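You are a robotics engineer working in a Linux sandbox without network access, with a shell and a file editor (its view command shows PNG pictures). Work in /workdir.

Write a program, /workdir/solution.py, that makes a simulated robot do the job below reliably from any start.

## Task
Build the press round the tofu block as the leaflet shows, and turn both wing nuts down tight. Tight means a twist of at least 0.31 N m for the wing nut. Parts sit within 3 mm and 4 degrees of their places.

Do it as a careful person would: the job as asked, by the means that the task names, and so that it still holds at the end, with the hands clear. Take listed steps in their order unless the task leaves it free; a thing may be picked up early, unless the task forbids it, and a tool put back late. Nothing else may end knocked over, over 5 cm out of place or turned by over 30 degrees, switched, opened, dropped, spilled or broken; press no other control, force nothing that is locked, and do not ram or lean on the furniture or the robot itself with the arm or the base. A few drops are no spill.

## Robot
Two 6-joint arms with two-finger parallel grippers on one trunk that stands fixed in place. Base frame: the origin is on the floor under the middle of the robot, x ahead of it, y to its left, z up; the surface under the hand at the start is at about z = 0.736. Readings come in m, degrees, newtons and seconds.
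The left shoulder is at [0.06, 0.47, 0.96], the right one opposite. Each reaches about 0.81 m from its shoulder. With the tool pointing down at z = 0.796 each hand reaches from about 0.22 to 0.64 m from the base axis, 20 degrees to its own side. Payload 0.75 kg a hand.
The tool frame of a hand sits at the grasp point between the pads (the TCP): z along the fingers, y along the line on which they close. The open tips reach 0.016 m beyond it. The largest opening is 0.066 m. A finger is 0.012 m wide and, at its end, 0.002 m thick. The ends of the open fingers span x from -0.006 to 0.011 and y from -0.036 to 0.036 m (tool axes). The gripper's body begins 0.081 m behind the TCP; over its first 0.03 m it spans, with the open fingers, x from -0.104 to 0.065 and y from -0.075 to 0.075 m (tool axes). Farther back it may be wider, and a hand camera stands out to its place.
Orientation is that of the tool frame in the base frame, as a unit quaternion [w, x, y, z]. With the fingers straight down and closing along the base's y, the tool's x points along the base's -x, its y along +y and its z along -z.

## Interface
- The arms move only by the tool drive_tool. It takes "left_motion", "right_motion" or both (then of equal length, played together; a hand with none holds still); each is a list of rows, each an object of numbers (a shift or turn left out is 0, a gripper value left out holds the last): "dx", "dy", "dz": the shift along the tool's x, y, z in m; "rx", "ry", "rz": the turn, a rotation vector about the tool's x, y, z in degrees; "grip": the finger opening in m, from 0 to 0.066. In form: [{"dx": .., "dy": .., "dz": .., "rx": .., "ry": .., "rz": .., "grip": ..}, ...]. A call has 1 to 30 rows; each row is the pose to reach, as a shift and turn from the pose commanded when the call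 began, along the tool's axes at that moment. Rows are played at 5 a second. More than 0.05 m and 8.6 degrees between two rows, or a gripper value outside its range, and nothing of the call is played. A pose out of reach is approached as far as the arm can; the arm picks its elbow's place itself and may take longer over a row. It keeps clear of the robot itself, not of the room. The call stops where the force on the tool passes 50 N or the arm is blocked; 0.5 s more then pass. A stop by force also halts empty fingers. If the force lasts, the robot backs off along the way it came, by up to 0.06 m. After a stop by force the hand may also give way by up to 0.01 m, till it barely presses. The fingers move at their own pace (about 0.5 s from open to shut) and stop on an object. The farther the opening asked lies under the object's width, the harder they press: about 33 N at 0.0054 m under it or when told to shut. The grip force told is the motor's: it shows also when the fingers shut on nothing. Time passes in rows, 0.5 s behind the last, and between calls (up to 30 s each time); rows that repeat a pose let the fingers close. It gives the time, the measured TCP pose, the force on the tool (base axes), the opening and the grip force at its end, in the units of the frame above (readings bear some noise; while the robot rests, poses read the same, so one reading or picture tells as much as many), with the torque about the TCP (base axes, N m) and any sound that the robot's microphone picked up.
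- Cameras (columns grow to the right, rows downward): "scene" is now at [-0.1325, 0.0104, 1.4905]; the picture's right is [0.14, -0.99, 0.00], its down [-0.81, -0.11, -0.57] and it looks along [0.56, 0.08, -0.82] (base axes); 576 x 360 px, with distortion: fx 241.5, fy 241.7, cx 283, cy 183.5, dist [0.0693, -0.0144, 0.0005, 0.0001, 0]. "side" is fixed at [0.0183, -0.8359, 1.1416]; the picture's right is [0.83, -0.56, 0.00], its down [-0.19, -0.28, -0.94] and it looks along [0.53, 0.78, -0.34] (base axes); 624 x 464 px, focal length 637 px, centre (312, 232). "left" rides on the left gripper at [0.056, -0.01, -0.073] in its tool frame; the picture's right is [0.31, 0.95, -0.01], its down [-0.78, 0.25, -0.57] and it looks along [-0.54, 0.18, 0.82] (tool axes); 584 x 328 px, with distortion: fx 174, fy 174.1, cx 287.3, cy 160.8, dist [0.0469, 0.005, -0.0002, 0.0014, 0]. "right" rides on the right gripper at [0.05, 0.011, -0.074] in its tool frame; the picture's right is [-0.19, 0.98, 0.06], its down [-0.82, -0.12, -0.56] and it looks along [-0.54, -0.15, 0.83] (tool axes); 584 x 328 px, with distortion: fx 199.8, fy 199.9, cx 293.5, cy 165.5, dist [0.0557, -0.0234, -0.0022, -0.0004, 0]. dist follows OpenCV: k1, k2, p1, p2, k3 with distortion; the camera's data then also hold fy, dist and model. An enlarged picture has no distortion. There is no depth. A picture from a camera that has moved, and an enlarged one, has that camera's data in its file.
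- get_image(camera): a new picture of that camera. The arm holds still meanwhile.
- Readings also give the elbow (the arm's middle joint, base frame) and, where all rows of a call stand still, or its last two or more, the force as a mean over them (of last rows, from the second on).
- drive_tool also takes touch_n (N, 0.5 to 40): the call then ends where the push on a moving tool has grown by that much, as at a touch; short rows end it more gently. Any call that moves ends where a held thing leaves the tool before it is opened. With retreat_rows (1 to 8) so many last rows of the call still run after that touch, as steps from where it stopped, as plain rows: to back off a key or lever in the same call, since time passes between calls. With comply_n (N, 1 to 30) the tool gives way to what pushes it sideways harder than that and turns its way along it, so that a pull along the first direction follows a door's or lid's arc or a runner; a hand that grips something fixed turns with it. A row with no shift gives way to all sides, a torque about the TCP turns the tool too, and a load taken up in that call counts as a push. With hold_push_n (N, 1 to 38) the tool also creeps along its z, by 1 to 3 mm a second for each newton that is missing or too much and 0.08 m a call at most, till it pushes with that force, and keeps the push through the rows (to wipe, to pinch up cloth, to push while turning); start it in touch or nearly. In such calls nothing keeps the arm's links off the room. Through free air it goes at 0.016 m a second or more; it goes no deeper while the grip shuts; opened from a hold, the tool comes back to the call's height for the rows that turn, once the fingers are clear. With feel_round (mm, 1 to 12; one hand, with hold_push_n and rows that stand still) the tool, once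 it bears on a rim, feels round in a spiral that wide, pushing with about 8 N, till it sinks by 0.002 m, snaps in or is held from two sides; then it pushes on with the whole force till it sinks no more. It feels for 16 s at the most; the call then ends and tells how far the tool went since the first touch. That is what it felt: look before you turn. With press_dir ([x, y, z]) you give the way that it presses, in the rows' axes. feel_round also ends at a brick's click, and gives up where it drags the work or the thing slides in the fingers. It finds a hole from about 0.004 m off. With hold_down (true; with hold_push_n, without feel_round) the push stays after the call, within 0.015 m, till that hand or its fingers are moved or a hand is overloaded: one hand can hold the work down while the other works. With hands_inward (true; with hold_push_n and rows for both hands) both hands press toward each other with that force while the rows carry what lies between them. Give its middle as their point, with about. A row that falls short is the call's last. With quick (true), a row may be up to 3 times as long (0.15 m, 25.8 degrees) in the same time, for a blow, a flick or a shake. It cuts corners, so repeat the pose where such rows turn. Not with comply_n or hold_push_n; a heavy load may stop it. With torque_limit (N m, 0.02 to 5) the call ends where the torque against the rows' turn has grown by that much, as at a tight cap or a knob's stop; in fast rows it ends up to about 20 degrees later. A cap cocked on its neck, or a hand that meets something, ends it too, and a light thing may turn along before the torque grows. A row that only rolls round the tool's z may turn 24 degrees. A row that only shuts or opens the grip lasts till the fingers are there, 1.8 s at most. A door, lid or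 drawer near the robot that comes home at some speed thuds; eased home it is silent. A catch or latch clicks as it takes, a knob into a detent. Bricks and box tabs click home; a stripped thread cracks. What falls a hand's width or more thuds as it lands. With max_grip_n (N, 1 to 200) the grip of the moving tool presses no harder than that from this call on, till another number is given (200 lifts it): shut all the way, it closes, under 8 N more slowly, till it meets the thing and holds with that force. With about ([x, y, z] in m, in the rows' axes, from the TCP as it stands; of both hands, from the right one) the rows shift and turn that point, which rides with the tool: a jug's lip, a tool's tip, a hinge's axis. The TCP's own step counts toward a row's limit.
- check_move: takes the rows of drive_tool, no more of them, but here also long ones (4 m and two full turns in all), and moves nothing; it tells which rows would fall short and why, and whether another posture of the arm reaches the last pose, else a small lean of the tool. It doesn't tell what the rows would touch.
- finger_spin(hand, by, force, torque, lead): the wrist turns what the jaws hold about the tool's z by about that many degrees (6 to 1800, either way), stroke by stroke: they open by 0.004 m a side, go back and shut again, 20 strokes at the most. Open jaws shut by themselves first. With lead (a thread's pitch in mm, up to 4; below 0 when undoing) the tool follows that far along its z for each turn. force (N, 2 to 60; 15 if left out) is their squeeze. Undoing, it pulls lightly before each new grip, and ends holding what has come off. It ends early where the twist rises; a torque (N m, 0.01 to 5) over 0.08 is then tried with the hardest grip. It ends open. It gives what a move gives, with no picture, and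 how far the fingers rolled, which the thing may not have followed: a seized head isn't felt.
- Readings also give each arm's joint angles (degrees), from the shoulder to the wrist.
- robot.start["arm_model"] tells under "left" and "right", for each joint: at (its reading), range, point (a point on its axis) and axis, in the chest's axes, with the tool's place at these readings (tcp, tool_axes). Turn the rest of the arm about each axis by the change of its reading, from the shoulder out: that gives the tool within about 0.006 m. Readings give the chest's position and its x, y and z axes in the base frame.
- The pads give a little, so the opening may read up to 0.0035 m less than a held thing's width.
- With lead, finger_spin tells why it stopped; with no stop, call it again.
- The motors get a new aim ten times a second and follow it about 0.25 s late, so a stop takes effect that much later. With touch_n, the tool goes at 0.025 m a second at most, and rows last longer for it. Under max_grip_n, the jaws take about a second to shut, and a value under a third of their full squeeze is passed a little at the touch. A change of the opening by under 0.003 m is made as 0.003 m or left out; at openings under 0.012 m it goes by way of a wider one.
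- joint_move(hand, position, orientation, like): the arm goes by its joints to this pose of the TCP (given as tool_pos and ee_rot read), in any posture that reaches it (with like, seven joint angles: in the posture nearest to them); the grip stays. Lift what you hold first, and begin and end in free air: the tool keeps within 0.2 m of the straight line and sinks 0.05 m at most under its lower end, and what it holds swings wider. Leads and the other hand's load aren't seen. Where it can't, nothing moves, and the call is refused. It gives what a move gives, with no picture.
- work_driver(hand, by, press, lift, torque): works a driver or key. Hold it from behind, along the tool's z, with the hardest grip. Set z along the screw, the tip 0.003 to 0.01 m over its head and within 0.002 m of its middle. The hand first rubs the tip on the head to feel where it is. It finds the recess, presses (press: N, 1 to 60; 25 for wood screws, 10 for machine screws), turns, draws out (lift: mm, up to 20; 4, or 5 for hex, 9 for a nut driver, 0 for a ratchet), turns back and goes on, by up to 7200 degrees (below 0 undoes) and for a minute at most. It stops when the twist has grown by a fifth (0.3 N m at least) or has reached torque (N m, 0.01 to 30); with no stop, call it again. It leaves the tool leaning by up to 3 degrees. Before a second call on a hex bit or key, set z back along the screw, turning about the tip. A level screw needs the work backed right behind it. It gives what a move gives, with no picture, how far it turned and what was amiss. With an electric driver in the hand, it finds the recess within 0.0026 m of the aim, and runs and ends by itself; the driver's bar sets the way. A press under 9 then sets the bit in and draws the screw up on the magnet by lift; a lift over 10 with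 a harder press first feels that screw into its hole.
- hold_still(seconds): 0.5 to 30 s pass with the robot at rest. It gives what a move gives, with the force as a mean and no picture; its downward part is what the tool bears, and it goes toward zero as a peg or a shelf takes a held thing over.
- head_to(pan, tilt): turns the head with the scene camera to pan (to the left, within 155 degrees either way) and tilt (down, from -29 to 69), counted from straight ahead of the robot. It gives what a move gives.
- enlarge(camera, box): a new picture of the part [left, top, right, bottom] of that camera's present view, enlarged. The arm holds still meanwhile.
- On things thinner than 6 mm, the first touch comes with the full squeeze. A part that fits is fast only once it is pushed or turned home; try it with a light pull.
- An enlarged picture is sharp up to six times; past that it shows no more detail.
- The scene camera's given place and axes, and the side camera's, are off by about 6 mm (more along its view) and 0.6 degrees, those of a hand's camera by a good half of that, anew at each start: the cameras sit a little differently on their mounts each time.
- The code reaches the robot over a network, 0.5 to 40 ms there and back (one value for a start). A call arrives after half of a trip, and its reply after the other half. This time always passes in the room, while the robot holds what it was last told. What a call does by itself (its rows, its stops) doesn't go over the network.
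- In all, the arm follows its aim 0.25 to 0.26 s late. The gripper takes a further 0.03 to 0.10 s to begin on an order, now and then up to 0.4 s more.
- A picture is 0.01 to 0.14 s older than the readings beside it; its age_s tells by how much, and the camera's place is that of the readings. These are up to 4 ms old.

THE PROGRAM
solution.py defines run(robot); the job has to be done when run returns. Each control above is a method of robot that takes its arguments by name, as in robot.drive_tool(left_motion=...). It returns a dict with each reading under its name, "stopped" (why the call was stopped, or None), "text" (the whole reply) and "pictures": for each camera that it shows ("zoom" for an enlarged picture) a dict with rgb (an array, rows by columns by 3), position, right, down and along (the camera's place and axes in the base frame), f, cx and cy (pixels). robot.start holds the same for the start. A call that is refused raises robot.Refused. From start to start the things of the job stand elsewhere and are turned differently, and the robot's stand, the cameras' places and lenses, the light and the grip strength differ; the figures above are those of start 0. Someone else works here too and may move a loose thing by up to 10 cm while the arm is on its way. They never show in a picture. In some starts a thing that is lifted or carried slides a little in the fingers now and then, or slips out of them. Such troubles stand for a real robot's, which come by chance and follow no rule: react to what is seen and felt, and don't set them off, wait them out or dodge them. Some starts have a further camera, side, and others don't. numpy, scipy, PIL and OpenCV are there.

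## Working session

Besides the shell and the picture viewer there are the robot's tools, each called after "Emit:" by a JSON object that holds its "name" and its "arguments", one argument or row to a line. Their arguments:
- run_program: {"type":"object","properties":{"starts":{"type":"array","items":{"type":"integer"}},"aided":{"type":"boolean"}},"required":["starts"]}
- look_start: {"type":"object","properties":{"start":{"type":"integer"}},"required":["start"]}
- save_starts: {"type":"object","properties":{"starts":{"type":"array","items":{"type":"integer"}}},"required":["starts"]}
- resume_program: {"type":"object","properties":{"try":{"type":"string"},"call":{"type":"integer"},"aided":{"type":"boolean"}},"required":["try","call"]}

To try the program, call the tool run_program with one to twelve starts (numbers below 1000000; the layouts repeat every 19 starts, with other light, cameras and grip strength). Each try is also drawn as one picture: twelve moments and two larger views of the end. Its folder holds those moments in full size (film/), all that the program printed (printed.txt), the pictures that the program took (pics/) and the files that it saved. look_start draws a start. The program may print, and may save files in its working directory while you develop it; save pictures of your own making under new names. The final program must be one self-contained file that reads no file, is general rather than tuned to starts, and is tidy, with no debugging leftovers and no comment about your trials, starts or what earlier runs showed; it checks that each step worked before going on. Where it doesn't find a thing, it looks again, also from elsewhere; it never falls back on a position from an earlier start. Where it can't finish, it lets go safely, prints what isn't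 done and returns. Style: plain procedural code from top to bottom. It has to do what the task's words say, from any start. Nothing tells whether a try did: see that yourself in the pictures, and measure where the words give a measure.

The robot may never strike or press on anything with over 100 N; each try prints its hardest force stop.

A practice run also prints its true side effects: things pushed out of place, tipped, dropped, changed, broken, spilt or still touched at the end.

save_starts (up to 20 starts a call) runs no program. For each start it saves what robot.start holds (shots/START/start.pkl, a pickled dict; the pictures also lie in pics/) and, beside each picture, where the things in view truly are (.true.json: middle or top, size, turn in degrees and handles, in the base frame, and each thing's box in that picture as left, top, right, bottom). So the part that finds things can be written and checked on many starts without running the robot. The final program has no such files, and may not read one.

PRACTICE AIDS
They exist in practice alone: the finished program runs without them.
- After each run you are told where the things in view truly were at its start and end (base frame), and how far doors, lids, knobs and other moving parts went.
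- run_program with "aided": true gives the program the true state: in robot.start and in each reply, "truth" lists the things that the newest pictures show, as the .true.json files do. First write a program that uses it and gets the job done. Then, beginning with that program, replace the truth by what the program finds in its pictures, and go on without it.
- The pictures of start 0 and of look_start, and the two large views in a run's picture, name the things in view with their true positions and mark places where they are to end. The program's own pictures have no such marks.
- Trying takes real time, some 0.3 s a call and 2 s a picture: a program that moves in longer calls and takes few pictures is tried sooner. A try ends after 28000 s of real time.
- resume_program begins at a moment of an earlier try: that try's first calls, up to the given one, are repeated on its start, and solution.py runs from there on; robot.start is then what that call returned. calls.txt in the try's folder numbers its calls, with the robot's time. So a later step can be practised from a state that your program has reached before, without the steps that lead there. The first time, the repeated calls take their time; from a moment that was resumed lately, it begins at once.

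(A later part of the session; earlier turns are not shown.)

```bash
cd /workdir && cat src/f_motion.py src/l_nuts.py src/n_run.py
```

```text
# ---------------------------------------------------------------- moving the arms
# A joint comes to rest short of its command, by an amount that depends on the way it went. The command leads by that.

SIDES = ("left", "right")
OPEN, HOVER = 0.066, 0.035
WEIGHTS = {"tofu": 2.5, "plate": 0.8, "bar": 0.8, "wide side": 0.5, "wide end": 0.3, "narrow side": 0.25}


def new_arm(start, side):
    model = start["arm_model"][side]
    chest = shift(start["chest position"])
    chest[:3, :3] = np.transpose(start["chest axes"])
    tool = shift(model["tcp"])
    tool[:3, :3] = Rotation.from_matrix(np.transpose(model["tool_axes"])).as_matrix()
    arm = dict(side=side, shoulder=carry_points(chest, model["point"][1]), error=0 * ERROR_SPREAD,
               doubt=np.diag(ERROR_SPREAD ** 2), mount=inverse(chest @ tool) @ camera_pose(start["pictures"][side]),
               learned=np.zeros((2, 6)), grip=OPEN, held=None)
    note_readings(arm, start)
    return arm


def note_readings(arm, reply):
    side = arm["side"]
    arm["angles"] = reply[side + "_joint angles"]
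    sense = -1 if side == "left" else 1
    joints = np.delete(arm["angles"], 2) * [sense, 1, 1, sense, 1, sense] * DEG
    frames = arm_frames(arm, joints)
    place = frames[-1, :3, 3]
    rates = np.cross(np.einsum("nij,nj->ni", frames[:-1, :3, :3], JOINT_AXES), place - frames[:-1, :3, 3]).T
    arm["joints"] = joints + np.linalg.pinv(rates) @ (reply[side + "_tool_pos"] - place)
    arm["opening"] = reply[side + "_width"]
    arm["twist"] = float(frames[-1, :3, 2] @ reply[side + "_ft_torque"])


def leads(arm, joints):
    """By how much the command must lead each joint when it falls (first row) and when it grows (second row)."""
    forearm = FOREARM * np.sin(joints[1] + joints[2])
    radius = UPPER_ARM * np.sin(joints[1] + UPPER_ARM_LEAN) + forearm
    usual = [[-0.3, -4.2 * radius, -3.3 * forearm, -0.07, -0.3, -0.2], [0.3, -0.45, -0.1, 0.07, -0.15, 0.2]]
    weight = WEIGHTS.get(arm["held"]["kind"], 0) if arm["held"] else 0
    return (usual - 0.4 * weight * np.r_[0, radius, forearm, 0, 0, 0]) * DEG + arm["learned"]


def take_command(cell, arm):
    """Commands the arm to stay where it is, so that its command is known."""
    arm["command"] = arm["joints"] + leads(arm, arm["joints"]).mean(0)
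    pose = arm_frames(arm, arm["command"])[-1]
    orientation = np.roll(Rotation.from_matrix(pose[:3, :3]).as_quat(), 1)
    try:
        note_readings(arm, cell["robot"].joint_move(hand=arm["side"], position=pose[:3, 3].tolist(),
                                                    orientation=orientation.tolist(), like=arm["angles"]))
    except cell["robot"].Refused:
        arm["command"] = arm["joints"]


def play(cell, tracks, **options):
    """Plays rows of joint commands, given as (arm, rows) for one arm or both. Rows that are too long are split."""
    tracks = [(arm, np.r_[[arm["command"]], commands]) for arm, commands in tracks]
    marks = np.r_[0, np.cumsum(np.ceil(np.max([row_counts(arm, commands, 0.048) for arm, commands in tracks], 0)))]
    for first in range(1, int(marks[-1]) + 1, 30):
        motions = {}
        for arm, commands in tracks:
            origin = inverse(arm_frames(arm, arm["command"])[-1])
            motions[arm["side"] + "_motion"] = rows = []
            for command in interpolate(np.arange(first, marks[-1] + 1)[:30], marks, commands):
                step = origin @ arm_frames(arm, command)[-1]
                values = np.r_[step[:3, 3], turn_vector(step) / DEG, arm["grip"]]
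                rows.append(dict(zip(("dx", "dy", "dz", "rx", "ry", "rz", "grip"), values.tolist())))
                arm["command"] = command
        reply = cell["robot"].drive_tool(**motions, **options)
        for arm in cell["arms"]:
            note_readings(arm, reply)
        if reply["stopped"] or "out of reach" in reply["text"]:
            for arm in cell["arms"]:
                take_command(cell, arm)
            raise Failed(reply["stopped"] or "a hand could not reach its aim")


def row_counts(arm, path, pace):
    """How many rows each leg of a joint path takes at so many metres a row. A hand that only rolls may go faster."""
    poses = [arm_frames(arm, joints)[-1] for joints in path]
    steps = np.array([difference(a, b) for a, b in zip(poses, poses[1:])])
    fastest = 7.5 * DEG + 0.2 * pace if np.ptp(path[:, :5], axis=0).any() else 20 * DEG
    turns = np.linalg.norm(steps[:, 3:], axis=1) / min(fastest, pace / 0.12)
    return np.maximum(np.linalg.norm(steps[:, :3], axis=1) / pace, turns) + 1e-6


def follow(cell, paths, pace, learn=True):
    """Moves through joint readings, given as (arm, path) for one arm or both, easing in and out."""
    legs = len(paths[0][1])
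    marks = np.linspace(0, legs, legs * int(np.ceil(16 / legs)) + 1)
    fine = [interpolate(marks, np.arange(legs + 1), np.r_[[arm["joints"]], path]) for arm, path in paths]
    counts = np.max([row_counts(arm, path, pace) for (arm, _), path in zip(paths, fine)], 0)
    rows = int(counts.sum() + 3)
    speeds = np.minimum(np.minimum(np.arange(rows), np.arange(rows)[::-1]) + 1, 3)
    progress = np.r_[0, np.cumsum(speeds)] / speeds.sum() * counts.sum()
    tracks, ways = [], []
    for (arm, _), path in zip(paths, fine):
        aims = interpolate(progress, np.r_[0, np.cumsum(counts)], path)
        commands, way = [arm["command"]], np.zeros(6)
        for before, aim in zip(aims, aims[1:]):
            way = np.where(abs(aim - before) > 1e-7, np.sign(aim - before), way)
            commands.append(np.where(way == 0, commands[-1], aim + np.choose(way > 0, leads(arm, aim))))
        tracks.append((arm, commands[1:] + commands[-1:] * 2))
        ways.append(way)
    play(cell, tracks)
    if learn:
        for (arm, _), path, way in zip(paths, fine, ways):
            short = np.clip(path[-1] - arm["joints"], -DEG, DEG) * (way != 0)
            gain = 0.3 + np.r_[0.4, 0.4, 0.3, 0, 0, 0.15] * [way < 0, way > 0]
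            arm["learned"] = np.clip(arm["learned"] + gain * short, -2 * DEG, 2 * DEG)


def straight_path(arm, goal):
    pose = hand_pose(arm)
    path = joints_for(arm, np.array([between(pose, goal, share) for share in np.linspace(0, 1, 9)[1:]]))
    path[:, 5] = np.unwrap(np.r_[arm["joints"][5], path[:, 5]])[1:]
    return np.clip(path, LOWEST - 0.7 * DEG, HIGHEST + 0.7 * DEG)


def move_straight(cell, arm, goal, pace):
    follow(cell, [(arm, straight_path(arm, goal))], pace)


def rise(cell, arm):
    move_straight(cell, arm, shift(Z * HOVER) @ hand_pose(arm), 8 * MM)


def set_grip(cell, arm, opening, force=200):
    """Moves the fingers. A gentle squeeze is built up slowly, which takes some seconds."""
    arm["grip"] = float(np.clip(opening, 0, OPEN))
    for limit in [5] * 4 * (force < 10) + [force] * (3 if force < 10 else 1):
        play(cell, [(arm, [arm["command"]] * 4)], max_grip_n=limit)
        print('      grip', arm["opening"] / MM, cell["robot"].last[arm["side"] + "_gripper_force"]) if force < 10 else None


def weighed_misses(pose, goal, points):
    """How far points that ride with the tool are from their goals; height and slant count less than the rest."""
    shifts = (carry_points(goal, points) - carry_points(pose, points)) * [1, 1, 0.3]
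    return np.r_[shifts.ravel() / np.sqrt(len(points)), 0.02 * difference(pose, goal)[3:]]


def step_to(cell, arm, goal, points, in_air=True, press=0.0):
    """A short, exact move of points that ride with the tool. Stiff joints stay still where the wrist can make up.

    press is how much farther down the shoulder alone is sent.
    """
    joints = joints_for(arm, goal)
    joints[5] = arm["joints"][5] + wrap(joints[5] - arm["joints"][5])
    limited = np.clip(joints, LOWEST - 0.7 * DEG, HIGHEST + 0.7 * DEG)
    still = abs(limited - arm["joints"]) < np.r_[(0.15, 0, 0.7) if in_air else (0.4, 0, 1.5), 0, 0, 0] * DEG
    free = ~still & (limited == joints)
    joints = np.where(still, arm["joints"], limited)
    misses = [weighed_misses(true_pose(arm, joints + 1e-5 * way), goal, points) for way in np.eye(7, 6)]
    joints[free] += np.linalg.lstsq((misses[6] - np.array(misses[:6])[free]).T / 1e-5, misses[6])[0]
    joints[1] += press / length((goal[:3, 3] - arm["shoulder"])[:2])
    if abs(joints[1] - arm["joints"][1]) < 0.07 * DEG:
        joints[1] = arm["joints"][1]
    follow(cell, [(arm, [joints])], 4 * MM, in_air)


def level_misses(arm, goal, points, change=0):
    return (carry_points(goal, points) - carry_points(true_pose(arm, arm["joints"] + change), points))[:, :2]


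def steer(cell, arm, goal, points, keep, radius=0.0):
    """Brings points that ride with the tool over their goals by the wrist alone, by way of a circle if it has a radius.

    keep is the share of the joints' strain that is kept up against friction. With none, the wrist goes slack while
    the arm presses on.
    """
    misses = np.array([level_misses(arm, goal, points, 1e-5 * way).ravel() for way in np.eye(7, 6)[3:]])
    circle = np.r_[ring_ways(10 if radius else 1) * radius, np.zeros((2, 3))][:, :2]
    changes = (misses[3] + np.tile(circle, len(points))) @ np.linalg.pinv((misses[3] - misses[:3]) / 1e-5, 0.05)
    strain = np.clip(arm["command"] - arm["joints"], -DEG, DEG)
    eased = arm["joints"] + keep * strain + (1 - keep) * leads(arm, arm["joints"]).mean(0)
    play(cell, [(arm, np.r_[(eased if keep else arm["command"])[:3], eased[3:]] + np.c_[0 * changes, changes])])


def centre(cell, arm, goal, points, tolerance, keep):
    for _ in range(8):
        print('      centre', difference(goal, hand_pose(arm)) / U6, '%.1f' % (np.linalg.norm(level_misses(arm, goal, points), axis=1).max() / MM))
        if np.linalg.norm(level_misses(arm, goal, points), axis=1).max() < tolerance:
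            return
        steer(cell, arm, goal, points, keep)


def height_over(arm, goal, points):
    return (carry_points(hand_pose(arm), points) - carry_points(goal, points))[:, 2].mean()


def line_up(cell, arm, goal, points, tolerance, in_air=True):
    for _ in range(3):
        step_to(cell, arm, goal, points, in_air)
        if -1.5 * MM < height_over(arm, goal, points) < 2.5 * MM:
            break
    centre(cell, arm, goal, points, tolerance, 0.5)


def sink(cell, arm, goal, points, lowest_height=0.5 * MM):
    """Goes down till the points are that high over their goals or meet a light resistance. Gives their height."""
    wanted = height = height_over(arm, goal, points)
    while height > lowest_height and height - wanted < 3 * MM:
        wanted, likely = min(wanted, height + 1.2 * MM) - 2.2 * MM, height - 1.2 * MM
        step_to(cell, arm, shift(Z * likely) @ goal, points, False, likely - wanted)
        height = height_over(arm, goal, points)
        print('      sink %.1f' % (wanted / MM), difference(goal, hand_pose(arm)) / U6)
    return height


# ---------------------------------------------------------------- the wing nuts
# Both nuts are run down together and without delay, for under a slanting bar the tofu and the plate creep aside.
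# The hands hold the wing tips and keep the same heading, so that they don't meet. Where the fingers slide off before
# a nut is tight, they push its wings round while the other hand holds the base.

TIGHT = 0.31
WANTED_TWIST = 1.42 * TIGHT
PITCH, NEARLY_DOWN = 1.25 * MM, 0.9 * MM


def built_nuts(cell):
    return [part for part in cell["built"] if part["kind"] == "nut"]


def nut_height(cell, nut):
    return (nut["pose"] - place_pose(cell, nut["place"]))[2, 3]


def heading_of(joints):
    return joints[5] - joints[0]


def wing_grip(nut):
    return nut["pose"] @ level_pose(Z * (TIP + 8) * MM, 90 * DEG) @ turn(Y * np.pi)


def wing_heading(nut):
    """The heading, between those at which a stroke begins and ends, at which the hand closes on the wing tips."""
    return wrap(heading_of(joints_for(nut["arm"], wing_grip(nut))) + 12 * DEG, np.pi) - 12 * DEG


def round_nut(nut, heading):
    return wing_grip(nut) @ turn(Z * (heading - heading_of(joints_for(nut["arm"], wing_grip(nut)))))


def roll(cell, nuts, heading, pace=16 * DEG, **options):
    """Rolls the nuts' hands to that heading; a nut that is held turns along. Tells whether they got there."""
    arms = [nut["arm"] for nut in nuts]
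    before = [arm["joints"][5] for arm in arms]
    turns = [(heading - heading_of(arm["command"])) * np.eye(6)[5] for arm in arms]
    shares = np.linspace(0, 1, int(np.abs(turns).max() / pace) + 2)[1:, None]
    try:
        play(cell, [(arm, arm["command"] + shares * whole) for arm, whole in zip(arms, turns)], **options)
        arrived = True
    except Failed:
        arrived = False
    for nut, arm, first in zip(nuts, arms, before):
        turned = (arm["joints"][5] - first) * (arm["grip"] == 0)
        nut["pose"] = nut["pose"] @ level_pose(-Z * PITCH * turned / (2 * np.pi), -turned)
    return arrived


def start_nut(cell, arm, aim):
    """Sets the nut on the tip of its rod and turns it nearly once round. Tells whether it went over the tip."""
    nut, middle = arm["held"], [arm["hold"][:3, 3]]
    nut.update(place=aim["place"], arm=arm, seated=False, tight=False)
    headings = heading_of(arm["command"]) + np.linspace(0, HIGHEST[5] - arm["command"][5], 5)
    for heading in [*headings[1:], None]:
        seat = level_pose(place_pose(cell, nut["place"])[:3, 3], yaw_of(hand_pose(arm) @ arm["hold"]))
        goal = seat @ inverse(arm["hold"])
        height = sink(cell, arm, goal, middle, 5 * MM)
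        print('   start', height / MM)
        if heading is not None:
            steer(cell, arm, goal, middle, 0, 1.2 * MM * (height > 8.5 * cell["size"]))
            roll(cell, [nut], heading, 8 * DEG)
    if height > 8.5 * cell["size"]:
        step_to(cell, arm, shift(Z * 0.02) @ goal, middle)
        roll(cell, [nut], headings[0])
        return False
    set_grip(cell, arm, OPEN)
    arm["held"], nut["pose"] = None, shift(Z * 6.5 * MM) @ seat
    look_at_nut(cell, nut)
    rise(cell, arm)
    return True


def look_at_nut(cell, nut, trust=1.0):
    """Sees how the nut is turned, and corrects its height by that share of what shows."""
    axis, height = place_pose(cell, nut["place"])[:2, 3], nut["pose"][2, 3]
    for yaw in yaw_of(nut["pose"]) + np.r_[0, 45, -45, 90] * DEG:
        nut["pose"] = level_pose(np.r_[axis, height], yaw)
        if look(cell, nut["arm"], nut, [0.3 * MM, 0.3 * MM, 1.5 * MM, 0, 0, 6 * DEG]) and nut["match"] > 0.72:
            print('   NUT h %.2f' % (nut_height(cell, nut) / MM), nut['arm']['side'], 'base', cell["base"]["pose"][:2, 3] / MM, '%.1f' % (yaw_of(cell["base"]["pose"]) / DEG))
            nut["pose"] = shift(Z * (1 - trust) * (height - nut["pose"][2, 3])) @ nut["pose"]
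            return
    raise Failed("a nut is not on its rod")


def centre_on(cell, nut):
    arm = nut["arm"]
    line_up(cell, arm, round_nut(nut, heading_of(arm["joints"])), [Z * 0.01], 0.7 * MM, False)


def reach_nut(cell, nut):
    """Brings the open fingers round the nut, and feels what twist it takes to roll the hand by itself."""
    arm = nut["arm"]
    arm["grip"] = OPEN
    travel(cell, arm, joints_for(arm, shift(Z * HOVER) @ round_nut(nut, 0)))
    look_at_nut(cell, nut)
    line_up(cell, arm, shift(Z * 4 * MM) @ round_nut(nut, 0), [FINGERTIP], 2 * MM)
    centre_on(cell, nut)
    nut["friction"] = 0
    for heading in np.r_[4, 5, 6, 7] * DEG:
        roll(cell, [nut], heading)
        nut["friction"] -= arm["twist"] / 4


def wind_up(cell, nut, most):
    """Rolls on in small steps, by that angle at the most, till the nut is tight. Lets go of it if it is seated."""
    arm, met = nut["arm"], 0
    last = heading_of(arm["command"]) + most
    log = []
    while met < WANTED_TWIST and heading_of(arm["command"]) < last:
        roll(cell, [nut], heading_of(arm["command"]) + (1 if met < 0.15 else 0.5) * DEG)
        met = max(met, -arm["twist"] - nut["friction"])
        log.append('%.1f:%.2f' % ((heading_of(arm["joints"]) - last + most) / DEG, -arm["twist"] - nut["friction"]))
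    slid_off = arm["grip"] == 0 and arm["opening"] < 0.8 * WING_SPAN * cell["size"]
    nut.update(seated=met > 0.2 or slid_off, tight=met >= WANTED_TWIST)
    print('   WIND', arm['side'], 'fr %.2f op %.1f' % (nut["friction"], arm["opening"] / MM), *log, nut['seated'], nut['tight'])
    if nut["seated"] or arm["grip"] > 0:
        set_grip(cell, arm, OPEN)


def turn_nuts(cell, nuts, heading):
    """Turns the nuts that are held on to that heading, slowly where they may seat. What seats is wound up."""
    for _ in range(4):
        held = [nut for nut in nuts if nut["arm"]["grip"] == 0]
        slowly = any(nut_height(cell, nut) < NEARLY_DOWN for nut in held)
        if roll(cell, nuts, heading, (3.1 if slowly else 16) * DEG, torque_limit=0.16 if slowly else 0.3):
            return
        for nut in held:
            wind_up(cell, nut, 6 * DEG)
    raise Failed("the hands can't turn the nuts")


def run_down(cell, nuts):
    """Turns both nuts by half a turn at a time till they are seated. The lower one waits for the other."""
    park(cell)
    for nut in nuts:
        reach_nut(cell, nut)
    for _ in range(26):
        free = [nut for nut in nuts if not nut["seated"]]
        if not free:
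            break
        roll(cell, nuts, -90 * DEG)
        for nut in free:
            if nut_height(cell, nut) > NEARLY_DOWN:
                look_at_nut(cell, nut, 0.4)
                centre_on(cell, nut)
        highest = max(nut_height(cell, nut) for nut in free)
        print('  STROKE t%.0f' % cell['robot'].last['time'], *['%.2f' % (nut_height(cell, n) / MM) for n in nuts])
        for nut in sorted((nut for nut in free if nut_height(cell, nut) > highest - 0.27 * PITCH), key=wing_heading):
            if abs(wing_heading(nut) - heading_of(nut["arm"]["joints"])) > 5 * DEG:
                turn_nuts(cell, nuts, wing_heading(nut))
            set_grip(cell, nut["arm"], 0)
            if abs(nut["arm"]["opening"] - WING_SPAN * cell["size"]) > 5 * MM:
                raise Failed("the fingers missed a nut's wings")
        turn_nuts(cell, nuts, 90 * DEG)
        for nut in nuts:
            nut["arm"]["grip"] = OPEN
        play(cell, [(nut["arm"], [nut["arm"]["command"]] * 3) for nut in nuts])
    roll(cell, nuts, 0)
    for nut in nuts:
        rise(cell, nut["arm"])
    if free:
        raise Failed("a nut does not run down")


def push_tight(cell, nut, other):
    """Pushes the wings of a seated nut round with the fingers' edges, while the other hand holds the base down."""
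    base, helper, x = cell["base"], other["arm"], 1.08 * other["place"][0]
    corners = carry_points(base["pose"], np.array([(x, y, DECK) for y in (-57, 57)]) * cell["size"])
    tools = np.concatenate([touch_poses(helper, corner) for corner in corners])
    costs = hand_costs(helper, tools, 0.0, obstacles(cell, base), 0.015)
    if not np.isfinite(costs.min()):
        raise Failed("the base can't be held")
    press_on(cell, helper, base, tools[costs.argmin()])
    reach_nut(cell, nut)
    waist = nut["arm"]["joints"][0]
    roll(cell, [nut], wrap(wing_heading(nut) - 54 * DEG + waist, np.pi) - waist)
    centre_on(cell, nut)
    set_grip(cell, nut["arm"], 24 * cell["size"])
    wind_up(cell, nut, 36 * DEG)
    for arm in (nut["arm"], helper):
        rise(cell, arm)


# ---------------------------------------------------------------- the whole job

def dish_offset(cell):
    """How far the dish was slid and turned, as a share of what is allowed."""
    dish = parts_of(cell, "dish")[0]
    offset = offset_from(dish["pose"], dish.get("home", dish["pose"]))
    return max(length(offset[:2]) / 0.05, abs(offset[5]) / (30 * DEG))


def return_dish(cell):
    review(cell)
    dish = parts_of(cell, "dish")[0]
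    home = turned_like(dish["home"], dish["pose"])
    x, y, yaw = combinations(*[(-1, -0.5, 0, 0.5, 1)] * 3)
    spots = np.array([twist(offset, home[:3, 3]) @ home for offset in np.c_[x, y, 0 * x, np.outer(yaw, Z) * 12] * 0.02])
    costs = np.where(gaps(dish["shape"], spots, obstacles(cell, dish)) > 4 * MM, x ** 2 + y ** 2 + yaw ** 2, np.inf)
    plan = staging_plan(cell, [dish], spots @ inverse(dish["pose"]), costs)
    if not np.isfinite(plan["cost"]):
        raise Failed("the dish can't be put back")
    print('DISH', plan['cost'], gd(plan['grip']), difference(plan['spot'], home) / U6)
    stage(cell, plan)


def next_step(cell):
    """The first thing that is not done yet, as a function with its arguments; None when all is done."""
    nuts = sorted(built_nuts(cell), key=lambda nut: nut["tight"])
    if not cell["pulled"]:
        return [pull_base]
    for kind in STEPS:
        if free_places(cell, kind):
            return [build_in, kind]
    if not all(nut["seated"] for nut in nuts):
        return [run_down, nuts]
    if not nuts[0]["tight"]:
        return [push_tight] + nuts
    return [return_dish] if dish_offset(cell) > 0.72 else None


def free_hand(cell, arm):
    """Stands the load somewhere safe if there still is one, and opens the fingers."""
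    part = arm["held"]
    if part and not among(part, cell["built"]) and part["kind"] != "dish":
        set_grip(cell, arm, 0, grip_force(part))
        if arm["opening"] < 2 * MM:
            cell["parts"], arm["held"] = [other for other in cell["parts"] if other is not part], None
        else:
            move_straight(cell, arm, shift(Z * 0.02) @ hand_pose(arm), 5 * MM)
            see_load(cell, arm, 3)
            put_away(cell, arm, part["pose"])
    if any(length(centre_of(nut) - hand_pose(arm)[:3, 3]) < 0.025 for nut in built_nuts(cell)):
        set_grip(cell, arm, OPEN)
        rise(cell, arm)
    elif arm["held"] or arm["grip"] == 0:
        let_go(cell, arm)


def recover(cell):
    for part, pose in cell.pop("last grips", ()):
        part.setdefault("failed grips", []).append(pose)
    for arm in cell["arms"]:
        free_hand(cell, arm)
    review(cell)
    inspect(cell)


def work(cell):
    """Does step after step. Where one fails, it frees the hands, looks at everything anew and goes on from there."""
    failures = 0
    for _ in range(70):
        try:
            if failures:
                recover(cell)
            step = next_step(cell)
            if step is None:
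                return
            step[0](cell, *step[1:])
            failures = 0
            save(cell)
        except (Failed, cell["robot"].Refused) as trouble:
            print(f"Trouble: {trouble}.")
            failures += 1
            if failures > 5:
                return
```

```bash
cd /workdir && cat src/g_look.py src/d_search.py
```

```text
# ---------------------------------------------------------------- looking

PART_COUNTS = {"tofu": 1, "wide side": 2, "plate": 1, "narrow side": 2, "bar": 1, "wide end": 2, "narrow end": 2,
               "collar": 2, "nut": 2}
WORK_AREA = (0.24, 0.85, -0.6, 0.6)
UPPER_ARM_SHAPE, FOREARM_SHAPE = box_shape((-35, -45, 0), (95, 45, 335)), box_shape((-32, -35, -310), (32, 35, 25))


def hand_body(arm, margin=1.5 * MM):
    return dict(shape=gripper_shape(arm["opening"], arm["mount"][:3, 3]), pose=hand_pose(arm), margin=margin)


def finger_body(arm):
    body = hand_body(arm, 0.8 * MM)
    body["shape"]["solids"] = body["shape"]["solids"][:4]
    return body


def arm_bodies(cell):
    bodies = []
    for arm in cell["arms"]:
        frames = twist(arm["error"][WHOLE], MIDDLE) @ arm_frames(arm, arm["joints"])
        bodies += [hand_body(arm, 3 * MM), dict(shape=UPPER_ARM_SHAPE, pose=frames[1]),
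                   dict(shape=FOREARM_SHAPE, pose=frames[3])]
    return bodies


def enlarged(cell, name, pose, points):
    """An enlarged picture in which that camera, at that pose, shows these points."""
    picture = cell["robot"].start["pictures"][name]
    whole = np.array(picture["rgb"].shape[1::-1])
    pixels = project(dict(pose=pose, f=picture["f"], centre=(picture["cx"], picture["cy"])), points)[0]
    size = whole * np.clip((np.ptp(pixels, axis=0) / whole).max(), 1 / 6, 0.98)
    corner = np.clip((pixels.min(0) + pixels.max(0) - size) / 2, 0, whole - size)
    return cell["robot"].enlarge(camera=name, box=np.r_[corner, corner + size].astype(int).tolist())["pictures"]["zoom"]


def scene_view(cell, points):
    scene = cell["scene"]
    view = make_view(enlarged(cell, "scene", scene["pose"], points), scene["grey"], scene["pose"])
    view["hiding"] = arm_bodies(cell)
    return view


def hand_view(cell, arm, points=None):
    side, pose = arm["side"], hand_pose(arm) @ arm["mount"]
    if points is None:
        picture = cell["robot"].get_image(camera=side)["pictures"][side]
    else:
        picture = enlarged(cell, side, pose, points)
    view = make_view(picture, arm["grey"], pose)
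    view.update(hiding=[finger_body(arm)], joints=arm["joints"])
    return view


def table_views(cell):
    near, far = WORK_AREA[:2]
    return [scene_view(cell, box_corners((near, y - 0.3, TABLE), (far, y + 0.3, TABLE + 0.03))) for y in (-0.3, 0, 0.3)]


def fit_hand(arm, own_views, other_views, bodies, freedoms, others=()):
    """A fit in which the hand may be elsewhere than thought. Gives the tool's pose and the doubt about it."""
    joints = own_views[0]["joints"]
    tool = dict(pose=true_pose(arm, joints))
    riders = [tool] + [body for body in bodies if body is arm["held"]]
    for view in own_views:
        view["pose"], view["hiding"][0]["pose"] = tool["pose"] @ arm["mount"], tool["pose"]
        riders += [view, view["hiding"][0]]
    effects = error_effects(arm, joints)
    free = freedom(riders, tool["pose"][:3, 3], effects @ arm["doubt"] @ effects.T)
    fit(own_views + other_views, bodies, [free] + freedoms, others)
    return tool["pose"], free["doubt"]


def resize(cell, size):
    cell.update(size=size, shapes=part_shapes(size))
    for part in cell["parts"]:
        part["shape"] = cell["shapes"][part["kind"]]


def find_base(cell, views):
    """Finds the base; how far off it seems tells the size of all the parts."""
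    eye = cell["scene"]["pose"][:3, 3]
    found = []
    for size in np.arange(0.93, 1.14, 0.05) * MM:
        for base in search(views[1:2], part_shapes(size)["base"], [shift(Z * TABLE)], WORK_AREA, [], 1):
            fit(views, [base], [freedom([base], base["pose"][:3, 3], [0.02, 0.01, 0.02, 0, 0, DEG])])
            factor = (eye[2] - TABLE) / (eye[2] - base["pose"][2, 3])
            base["pose"][:3, 3] = eye + (base["pose"][:3, 3] - eye) * factor
            found.append(dict(base, kind="base", size=size * factor))
    cell["base"] = max(found, key=lambda base: base["match"], default=dict(match=0))
    if cell["base"]["match"] < 0.7:
        raise Failed("the base was not found")
    cell["parts"] = [cell["base"]]
    resize(cell, cell["base"]["size"])


def find_parts(cell, views):
    for kind, count in PART_COUNTS.items():
        for _ in range(count - len(parts_of(cell, kind))):
            rest = shift(Z * (TABLE + 4 * MM * (kind == "tofu")))
            found = search(views, cell["shapes"][kind], [rest], WORK_AREA, cell["parts"])
            if found and found[0]["match"] > 0.75:
                cell["parts"].append(dict(found[0], kind=kind))
            if cell["fixtures"]: print('  search', kind, [('%.2f' % f['match'], (f['pose'][:3, 3] / MM).round()) for f in found[:2]])


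def find_dish(cell):
    """Finds the dish under the tofu, and its size, unless it shows better where it was."""
    tofu, known = parts_of(cell, "tofu")[0], parts_of(cell, "dish")
    cell["parts"] = [part for part in cell["parts"] if not among(part, known)]
    view = scene_view(cell, centre_of(tofu) + ring_ways(8) * 0.11)
    pose = shift(Z * (TABLE - tofu["pose"][2, 3])) @ tofu["pose"]
    dishes = [dict(kind="dish", shape=finished(dish_shape(), size * MM), pose=pose) for size in np.arange(0.93, 1.13, 0.02)]
    for dish in dishes:
        fit([view], [dish], [sliding(dish, 8 * MM, 5 * DEG)], cell["parts"])
    print('  dish', [round(d['match'], 2) for d in known + dishes])
    cell["parts"].append(max(known + dishes, key=lambda dish: dish["match"]))
    cell["parts"][-1].update({"home": dish["home"] for dish in known if "home" in dish})


def parts_of(cell, kind):
    return [part for part in cell["parts"] if part["kind"] == kind]


def press_parts(cell):
    return [cell["base"]] + cell["built"]


def loose_parts(cell):
    return [part for part in cell["parts"] if not among(part, press_parts(cell))]


def lookout_joints(arm):
    """High poses from which a hand's camera sees its side of the table."""
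    side = np.sign(arm["shoulder"][1])
    poses = []
    for x, y, tilt, aside, spin in ((0.42, 0.33, 0, 0, -130), (0.58, 0.33, 15, 15, -60), (0.52, 0.18, 20, -20, 0),
                                    (0.42, 0.08, 25, 15, 70), (0.36, 0.17, 0, -10, 140)):
        bearing = np.arctan2(side * y - arm["shoulder"][1], x - arm["shoulder"][0])
        poses.append(level_pose((x, side * y, TABLE + 0.21), bearing) @ turn(np.r_[aside, -tilt, 0] * DEG)
                     @ turn(Y * np.pi) @ turn(-Z * side * spin * DEG))
    return joints_for(arm, np.array(poses))


def relearn(arm, sightings, stretch):
    forget_error(arm, slice(None))
    forget_error(arm, STRETCH, stretch)
    for view, free in sightings:
        tool = view["pose"] @ inverse(arm["mount"])
        learn_error(arm, view["joints"], tool, free["doubt"])
        forget_error(arm, LOCAL)


def calibrate(cell, scene_views):
    """Finds where the cameras truly sit, how the arms err, and how large the parts truly are."""
    parts, sightings = cell["parts"], []
    for arm in cell["arms"]:
        views = []
        for joints in lookout_joints(arm):
            follow(cell, [(arm, [joints])], 0.045)
            views.append(hand_view(cell, arm))
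        park(cell)
        on_tool = [dict(view, pose=arm["mount"], hiding=[]) for view in views]
        fit(on_tool, [dict(finger_body(arm), pose=np.eye(4), margin=0)],
            [freedom(on_tool, arm["mount"][:3, 3], [3 * MM] * 3 + [0.25 * DEG] * 3)])
        arm["mount"] = on_tool[0]["pose"]
        good = []
        for least, view in itertools.product((0.7, 0.55, 0.45), views):
            if not among(view, good):
                tool, doubt = fit_hand(arm, [view], [], parts, [])
                if view["match"] > least:
                    learn_error(arm, view["joints"], tool, doubt)
                    forget_error(arm, LOCAL, 4)
                    good.append(view)
        if len(good) < 3:
            raise Failed(f"the {arm['side']} hand's camera did not find the parts")
        sightings.append([(view, freedom([view] + view["hiding"], view["hiding"][0]["pose"][:3, 3],
                                         [2 * MM] * 3 + [0.5 * DEG] * 3)) for view in good])
    head = freedom(scene_views + [cell["scene"]], cell["base"]["pose"][:3, 3], [2 * MM] * 3 + [0.6 * DEG] * 3)
    fit(scene_views + [view for own in sightings for view, _ in own], parts,
        [head] + [free for own in sightings for _, free in own] + [sliding(part, 2 * MM, 2 * DEG) for part in parts[1:]],
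        rounds=4, guess=False)
    for arm, own in zip(cell["arms"], sightings):
        relearn(arm, own, 1)
    factor = 1 / (1 + np.mean([arm["error"][STRETCH] for arm in cell["arms"]]))
    for thing in parts + scene_views + [cell["scene"]] + [view for own in sightings for view, _ in own]:
        thing["pose"] = stretched(thing["pose"], factor)
    resize(cell, cell["size"] * factor)
    for arm, own in zip(cell["arms"], sightings):
        relearn(arm, own, 0.2)


def survey(robot):
    start = robot.start
    cell = dict(robot=robot, arms=[new_arm(start, side) for side in SIDES], parts=[], built=[], fixtures=[],
                pulled=False)
    for arm in cell["arms"]:
        arm["grey"] = table_grey(start["pictures"][arm["side"]], TABLE)
        take_command(cell, arm)
    follow(cell, [(arm, [parked_joints(arm)]) for arm in cell["arms"]], 0.045)
    robot.head_to(pan=0, tilt=50)
    picture = robot.get_image(camera="scene")["pictures"]["scene"]
    cell["scene"] = dict(pose=camera_pose(picture), grey=table_grey(picture, TABLE))
    views = table_views(cell)
    find_base(cell, views)
    find_parts(cell, views)
    calibrate(cell, views)
    find_dish(cell)
    robot_frame = twist(np.mean([arm["error"][WHOLE] for arm in cell["arms"]], 0), MIDDLE)
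    cell["front"] = carry_points(robot_frame, (0.225, 0, TABLE)) * [1, 1, 0] + Z * TABLE
    cell["fixtures"] = [dict(shape=box_shape((-400, -700, 0), corner), pose=shift(cell["front"]))
                        for corner in ((5, 700, 15), (-44, 700, 140))]
    return cell


def centre_of(body):
    return carry_points(body["pose"], Z * body["shape"]["top"] / 2)


def set_poses(bodies, poses):
    for body, pose in zip(bodies, poses):
        body["pose"] = pose


def look(cell, arm, target, spread, axes=np.eye(3), about=None):
    """Fits the hand, the target and the parts round it to new pictures. Tells whether the target was there.

    spread is how far the target is likely to have shifted and turned, along these axes and about that point.
    """
    middle, base = centre_of(target), cell["base"]
    radius = max(target["shape"]["span"] + 0.03, 0.06)
    frame = middle + ring_ways(8) * radius
    own = [hand_view(cell, arm)] + ([hand_view(cell, arm, middle + ring_ways(8) * 0.045)] if radius < 0.07 else [])
    scene = scene_view(cell, np.r_[frame + Z * 0.02, frame - Z * 0.06])
    near = [part for part in cell["parts"] if length(centre_of(part) - middle) < 0.15 + part["shape"]["span"]]
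    press, before = press_parts(cell), [part["pose"] for part in cell["parts"]]
    best = dict(match=0.62, poses=before)
    for factor in (1, 4):
        freedoms = [sliding(part, 0.5 * MM, 0.4 * DEG) for part in near if not among(part, [target, base])]
        if target is not base:
            freedoms.append(freedom(press, base["pose"][:3, 3], factor * np.r_[1.5 * MM, 1.5 * MM, 0, 0, 0, 0.6 * DEG]))
        freedoms.append(freedom(press if target is base else [target], middle if about is None else about,
                                factor * np.array(spread), axes))
        hand = fit_hand(arm, own, [scene], near, freedoms, [part for part in cell["parts"] if not among(part, near)])
        if target["match"] > best["match"] + 0.05 and target["seen"] > 12:
            best = dict(match=target["match"], hand=hand, poses=[
                part["pose"] if part["match"] > 0.6 or among(part, press) else pose
                for part, pose in zip(cell["parts"], before)])
        set_poses(cell["parts"], before)
        if best["match"] > 0.88:
            break
    set_poses(cell["parts"], best["poses"])
    if "hand" in best:
        learn_error(arm, arm["joints"], *best["hand"])
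    return "hand" in best


def refit(cell, views, members, far, angle):
    """Fits parts that slide together, widening the search where needed. Tells whether the first of them was there."""
    lead, before = members[0], [part["pose"] for part in members]
    best = dict(match=0.7, poses=before)
    for factor in (1, 4):
        fit(views, members, [freedom(members, lead["pose"][:3, 3], factor * np.r_[far, far, 0, 0, 0, angle])],
            [part for part in cell["parts"] if not among(part, members)])
        if lead["match"] > best["match"] + 0.05 or lead["seen"] < 8:
            best = dict(match=lead["match"], poses=[part["pose"] for part in members])
        set_poses(members, before)
        if best["match"] > 0.9:
            break
    set_poses(members, best["poses"])
    return best["poses"] is not before


def find_press_again(cell, views):
    base, press = cell["base"], press_parts(cell)
    for found in search(views, base["shape"], [shift(Z * TABLE)], WORK_AREA, loose_parts(cell), 4):
        motion = turned_like(found["pose"], base["pose"]) @ inverse(base["pose"])
        set_poses(press, [motion @ part["pose"] for part in press])
        if refit(cell, views, press, 3 * MM, 2 * DEG):
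            return
    raise Failed("the base was not found")


def review(cell):
    """Looks over the table with the arms away, and finds again whatever is not where it was thought to be."""
    park(cell)
    views, press = table_views(cell), press_parts(cell)
    if not refit(cell, views, press, 2 * MM, 1.5 * DEG):
        find_press_again(cell, views)
    loose = loose_parts(cell)
    before = [part["pose"] for part in loose]
    cell["parts"] = press + [part for part in loose_parts(cell)
                             if refit(cell, views, [part], 3 * MM, 3 * DEG) or part["kind"] == "dish"]
    print('  review', *['%s %.2f %s%s' % (p['kind'], p['match'], (difference(b, p['pose']) / U6)[[0, 1, 5]], '' if among(p, cell['parts']) else ' LOST') for p, b in zip(loose, before) if p['match'] < .88 or length(difference(b, p['pose'])[:3]) > 1.5 * MM])
    tofu_lost = not parts_of(cell, "tofu")
    find_parts(cell, views)
    if tofu_lost and parts_of(cell, "tofu"):
        find_dish(cell)


# ---------------------------------------------------------------- searching for parts

def covered_by(view, bodies):
    """The pixels that these bodies cover."""
    mask = np.zeros(view["valid"].shape, np.uint8)
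    for body in bodies:
        for solid in body["shape"]["solids"]:
            pixels, depth = project(view, carry_points(body["pose"], solid["corners"]))
            if (depth > 0.005).sum() > 2:
                cv2.fillConvexPoly(mask, cv2.convexHull(pixels[depth > 0.005].round().astype(np.int32)), 1)
    return cv2.dilate(mask, np.ones((3, 3), np.uint8)) > 0


def values_at(view, image, points):
    pixels = (project(view, points)[0] + 0.5).clip(0, np.array(image.shape[::-1]) - 1).astype(int)
    return image[pixels[..., 1], pixels[..., 0]]


def likely_poses(view, shape, rest, area, known):
    """Poses in which the shape's outline would suit the colours in the view, with their scores.

    rest is how it lies and how high, area is (x from, x to, y from, y to), and known bodies may hide it.
    """
    bisector = shape["face1"] + shape["face2"]
    paint = shape["paint"][0]
    usable = np.flatnonzero(bisector.any(1) & (shape["paint"] == paint) & (shape["trust"] == 1))
    some = np.random.default_rng(0).permutation(usable)[:140]
    radius = np.linalg.norm(shape["core"][some], axis=1).max()
    step = np.clip(radius / 8, 2 * MM, 4 * MM)
    edge = shape["core"][some] + shape["radius"][some, None] * bisector[some]
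    inner, outer = edge - 0.5 * step * bisector[some], edge + 0.8 * step * bisector[some]
    covered = covered_by(view, known + view.get("hiding", []))
    fresh = view["paints"][..., paint] * view["valid"] * ~covered
    painted, bare = fresh + 0.55 * covered, 1 - fresh
    places = np.mgrid[area[0]:area[1]:step, area[2]:area[3]:step, 0:1].reshape(3, -1).T
    middle = carry_points(rest, inner.mean(0))
    places = places[values_at(view, cv2.dilate(fresh, np.ones((15, 15), np.uint8)), places + middle * Z) > 0.4]
    poses, scores = [], []
    for yaw in np.arange(0, np.pi if abs(rest[2, 2]) > 0.9 else 2 * np.pi, step / radius):
        pose = turn(Z * yaw) @ shift(-middle * [1, 1, 0]) @ rest
        cover = values_at(view, painted, places[:, None] + carry_points(pose, inner[:14])).mean(1)
        best = np.argsort(-cover)[:400]
        spots = places[best[cover[best] > 0.45]][:, None]
        inside, outside = spots + carry_points(pose, inner), spots + carry_points(pose, outer)
        sight = (inside - view["pose"][:3, 3]) @ pose[:3, :3]
        rim = (sight * shape["face1"][some]).sum(2) * (sight * shape["face2"][some]).sum(2) < 0
        suits = values_at(view, painted, inside) * (0.3 + 0.7 * values_at(view, bare, outside))
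        score = (suits * rim).sum(1) / (rim.sum(1) + 1)
        for best in np.argsort(-score)[:12]:
            poses.append(shift(spots[best, 0]) @ pose)
            scores.append(score[best])
    return [(scores[i], poses[i]) for i in np.argsort(scores)[::-1] if scores[i] > 0.35]


def same_place(pose, other, radius):
    turned = np.sqrt(max(0, 1 - (pose[:3, 0] @ other[:3, 0]) ** 2)) + length(pose[:3, 2] - other[:3, 2])
    return length(pose[:3, 3] - other[:3, 3]) + turned * radius < 0.1 * radius + 9 * MM


def search(views, shape, rests, area, known, tries=6):
    """The bodies of this shape that the views seem to show, the likeliest first."""
    guesses = [guess for view in views for rest in rests for guess in likely_poses(view, shape, rest, area, known)]
    radius = np.linalg.norm(shape["core"], axis=1).max()
    tried, found = [], []
    for score, pose in sorted(guesses, key=lambda guess: -guess[0]):
        if len(tried) < tries and not any(same_place(pose, other, radius) for other in tried):
            tried.append(pose)
            body = dict(shape=shape, pose=pose)
            fit(views, [body], [sliding(body, 3 * MM, 4 * MM / radius)], known)
            body["merit"] = 0.75 * body["match"] + 0.25 * score
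            found.append(body)
    return sorted(found, key=lambda body: -body["merit"])
```

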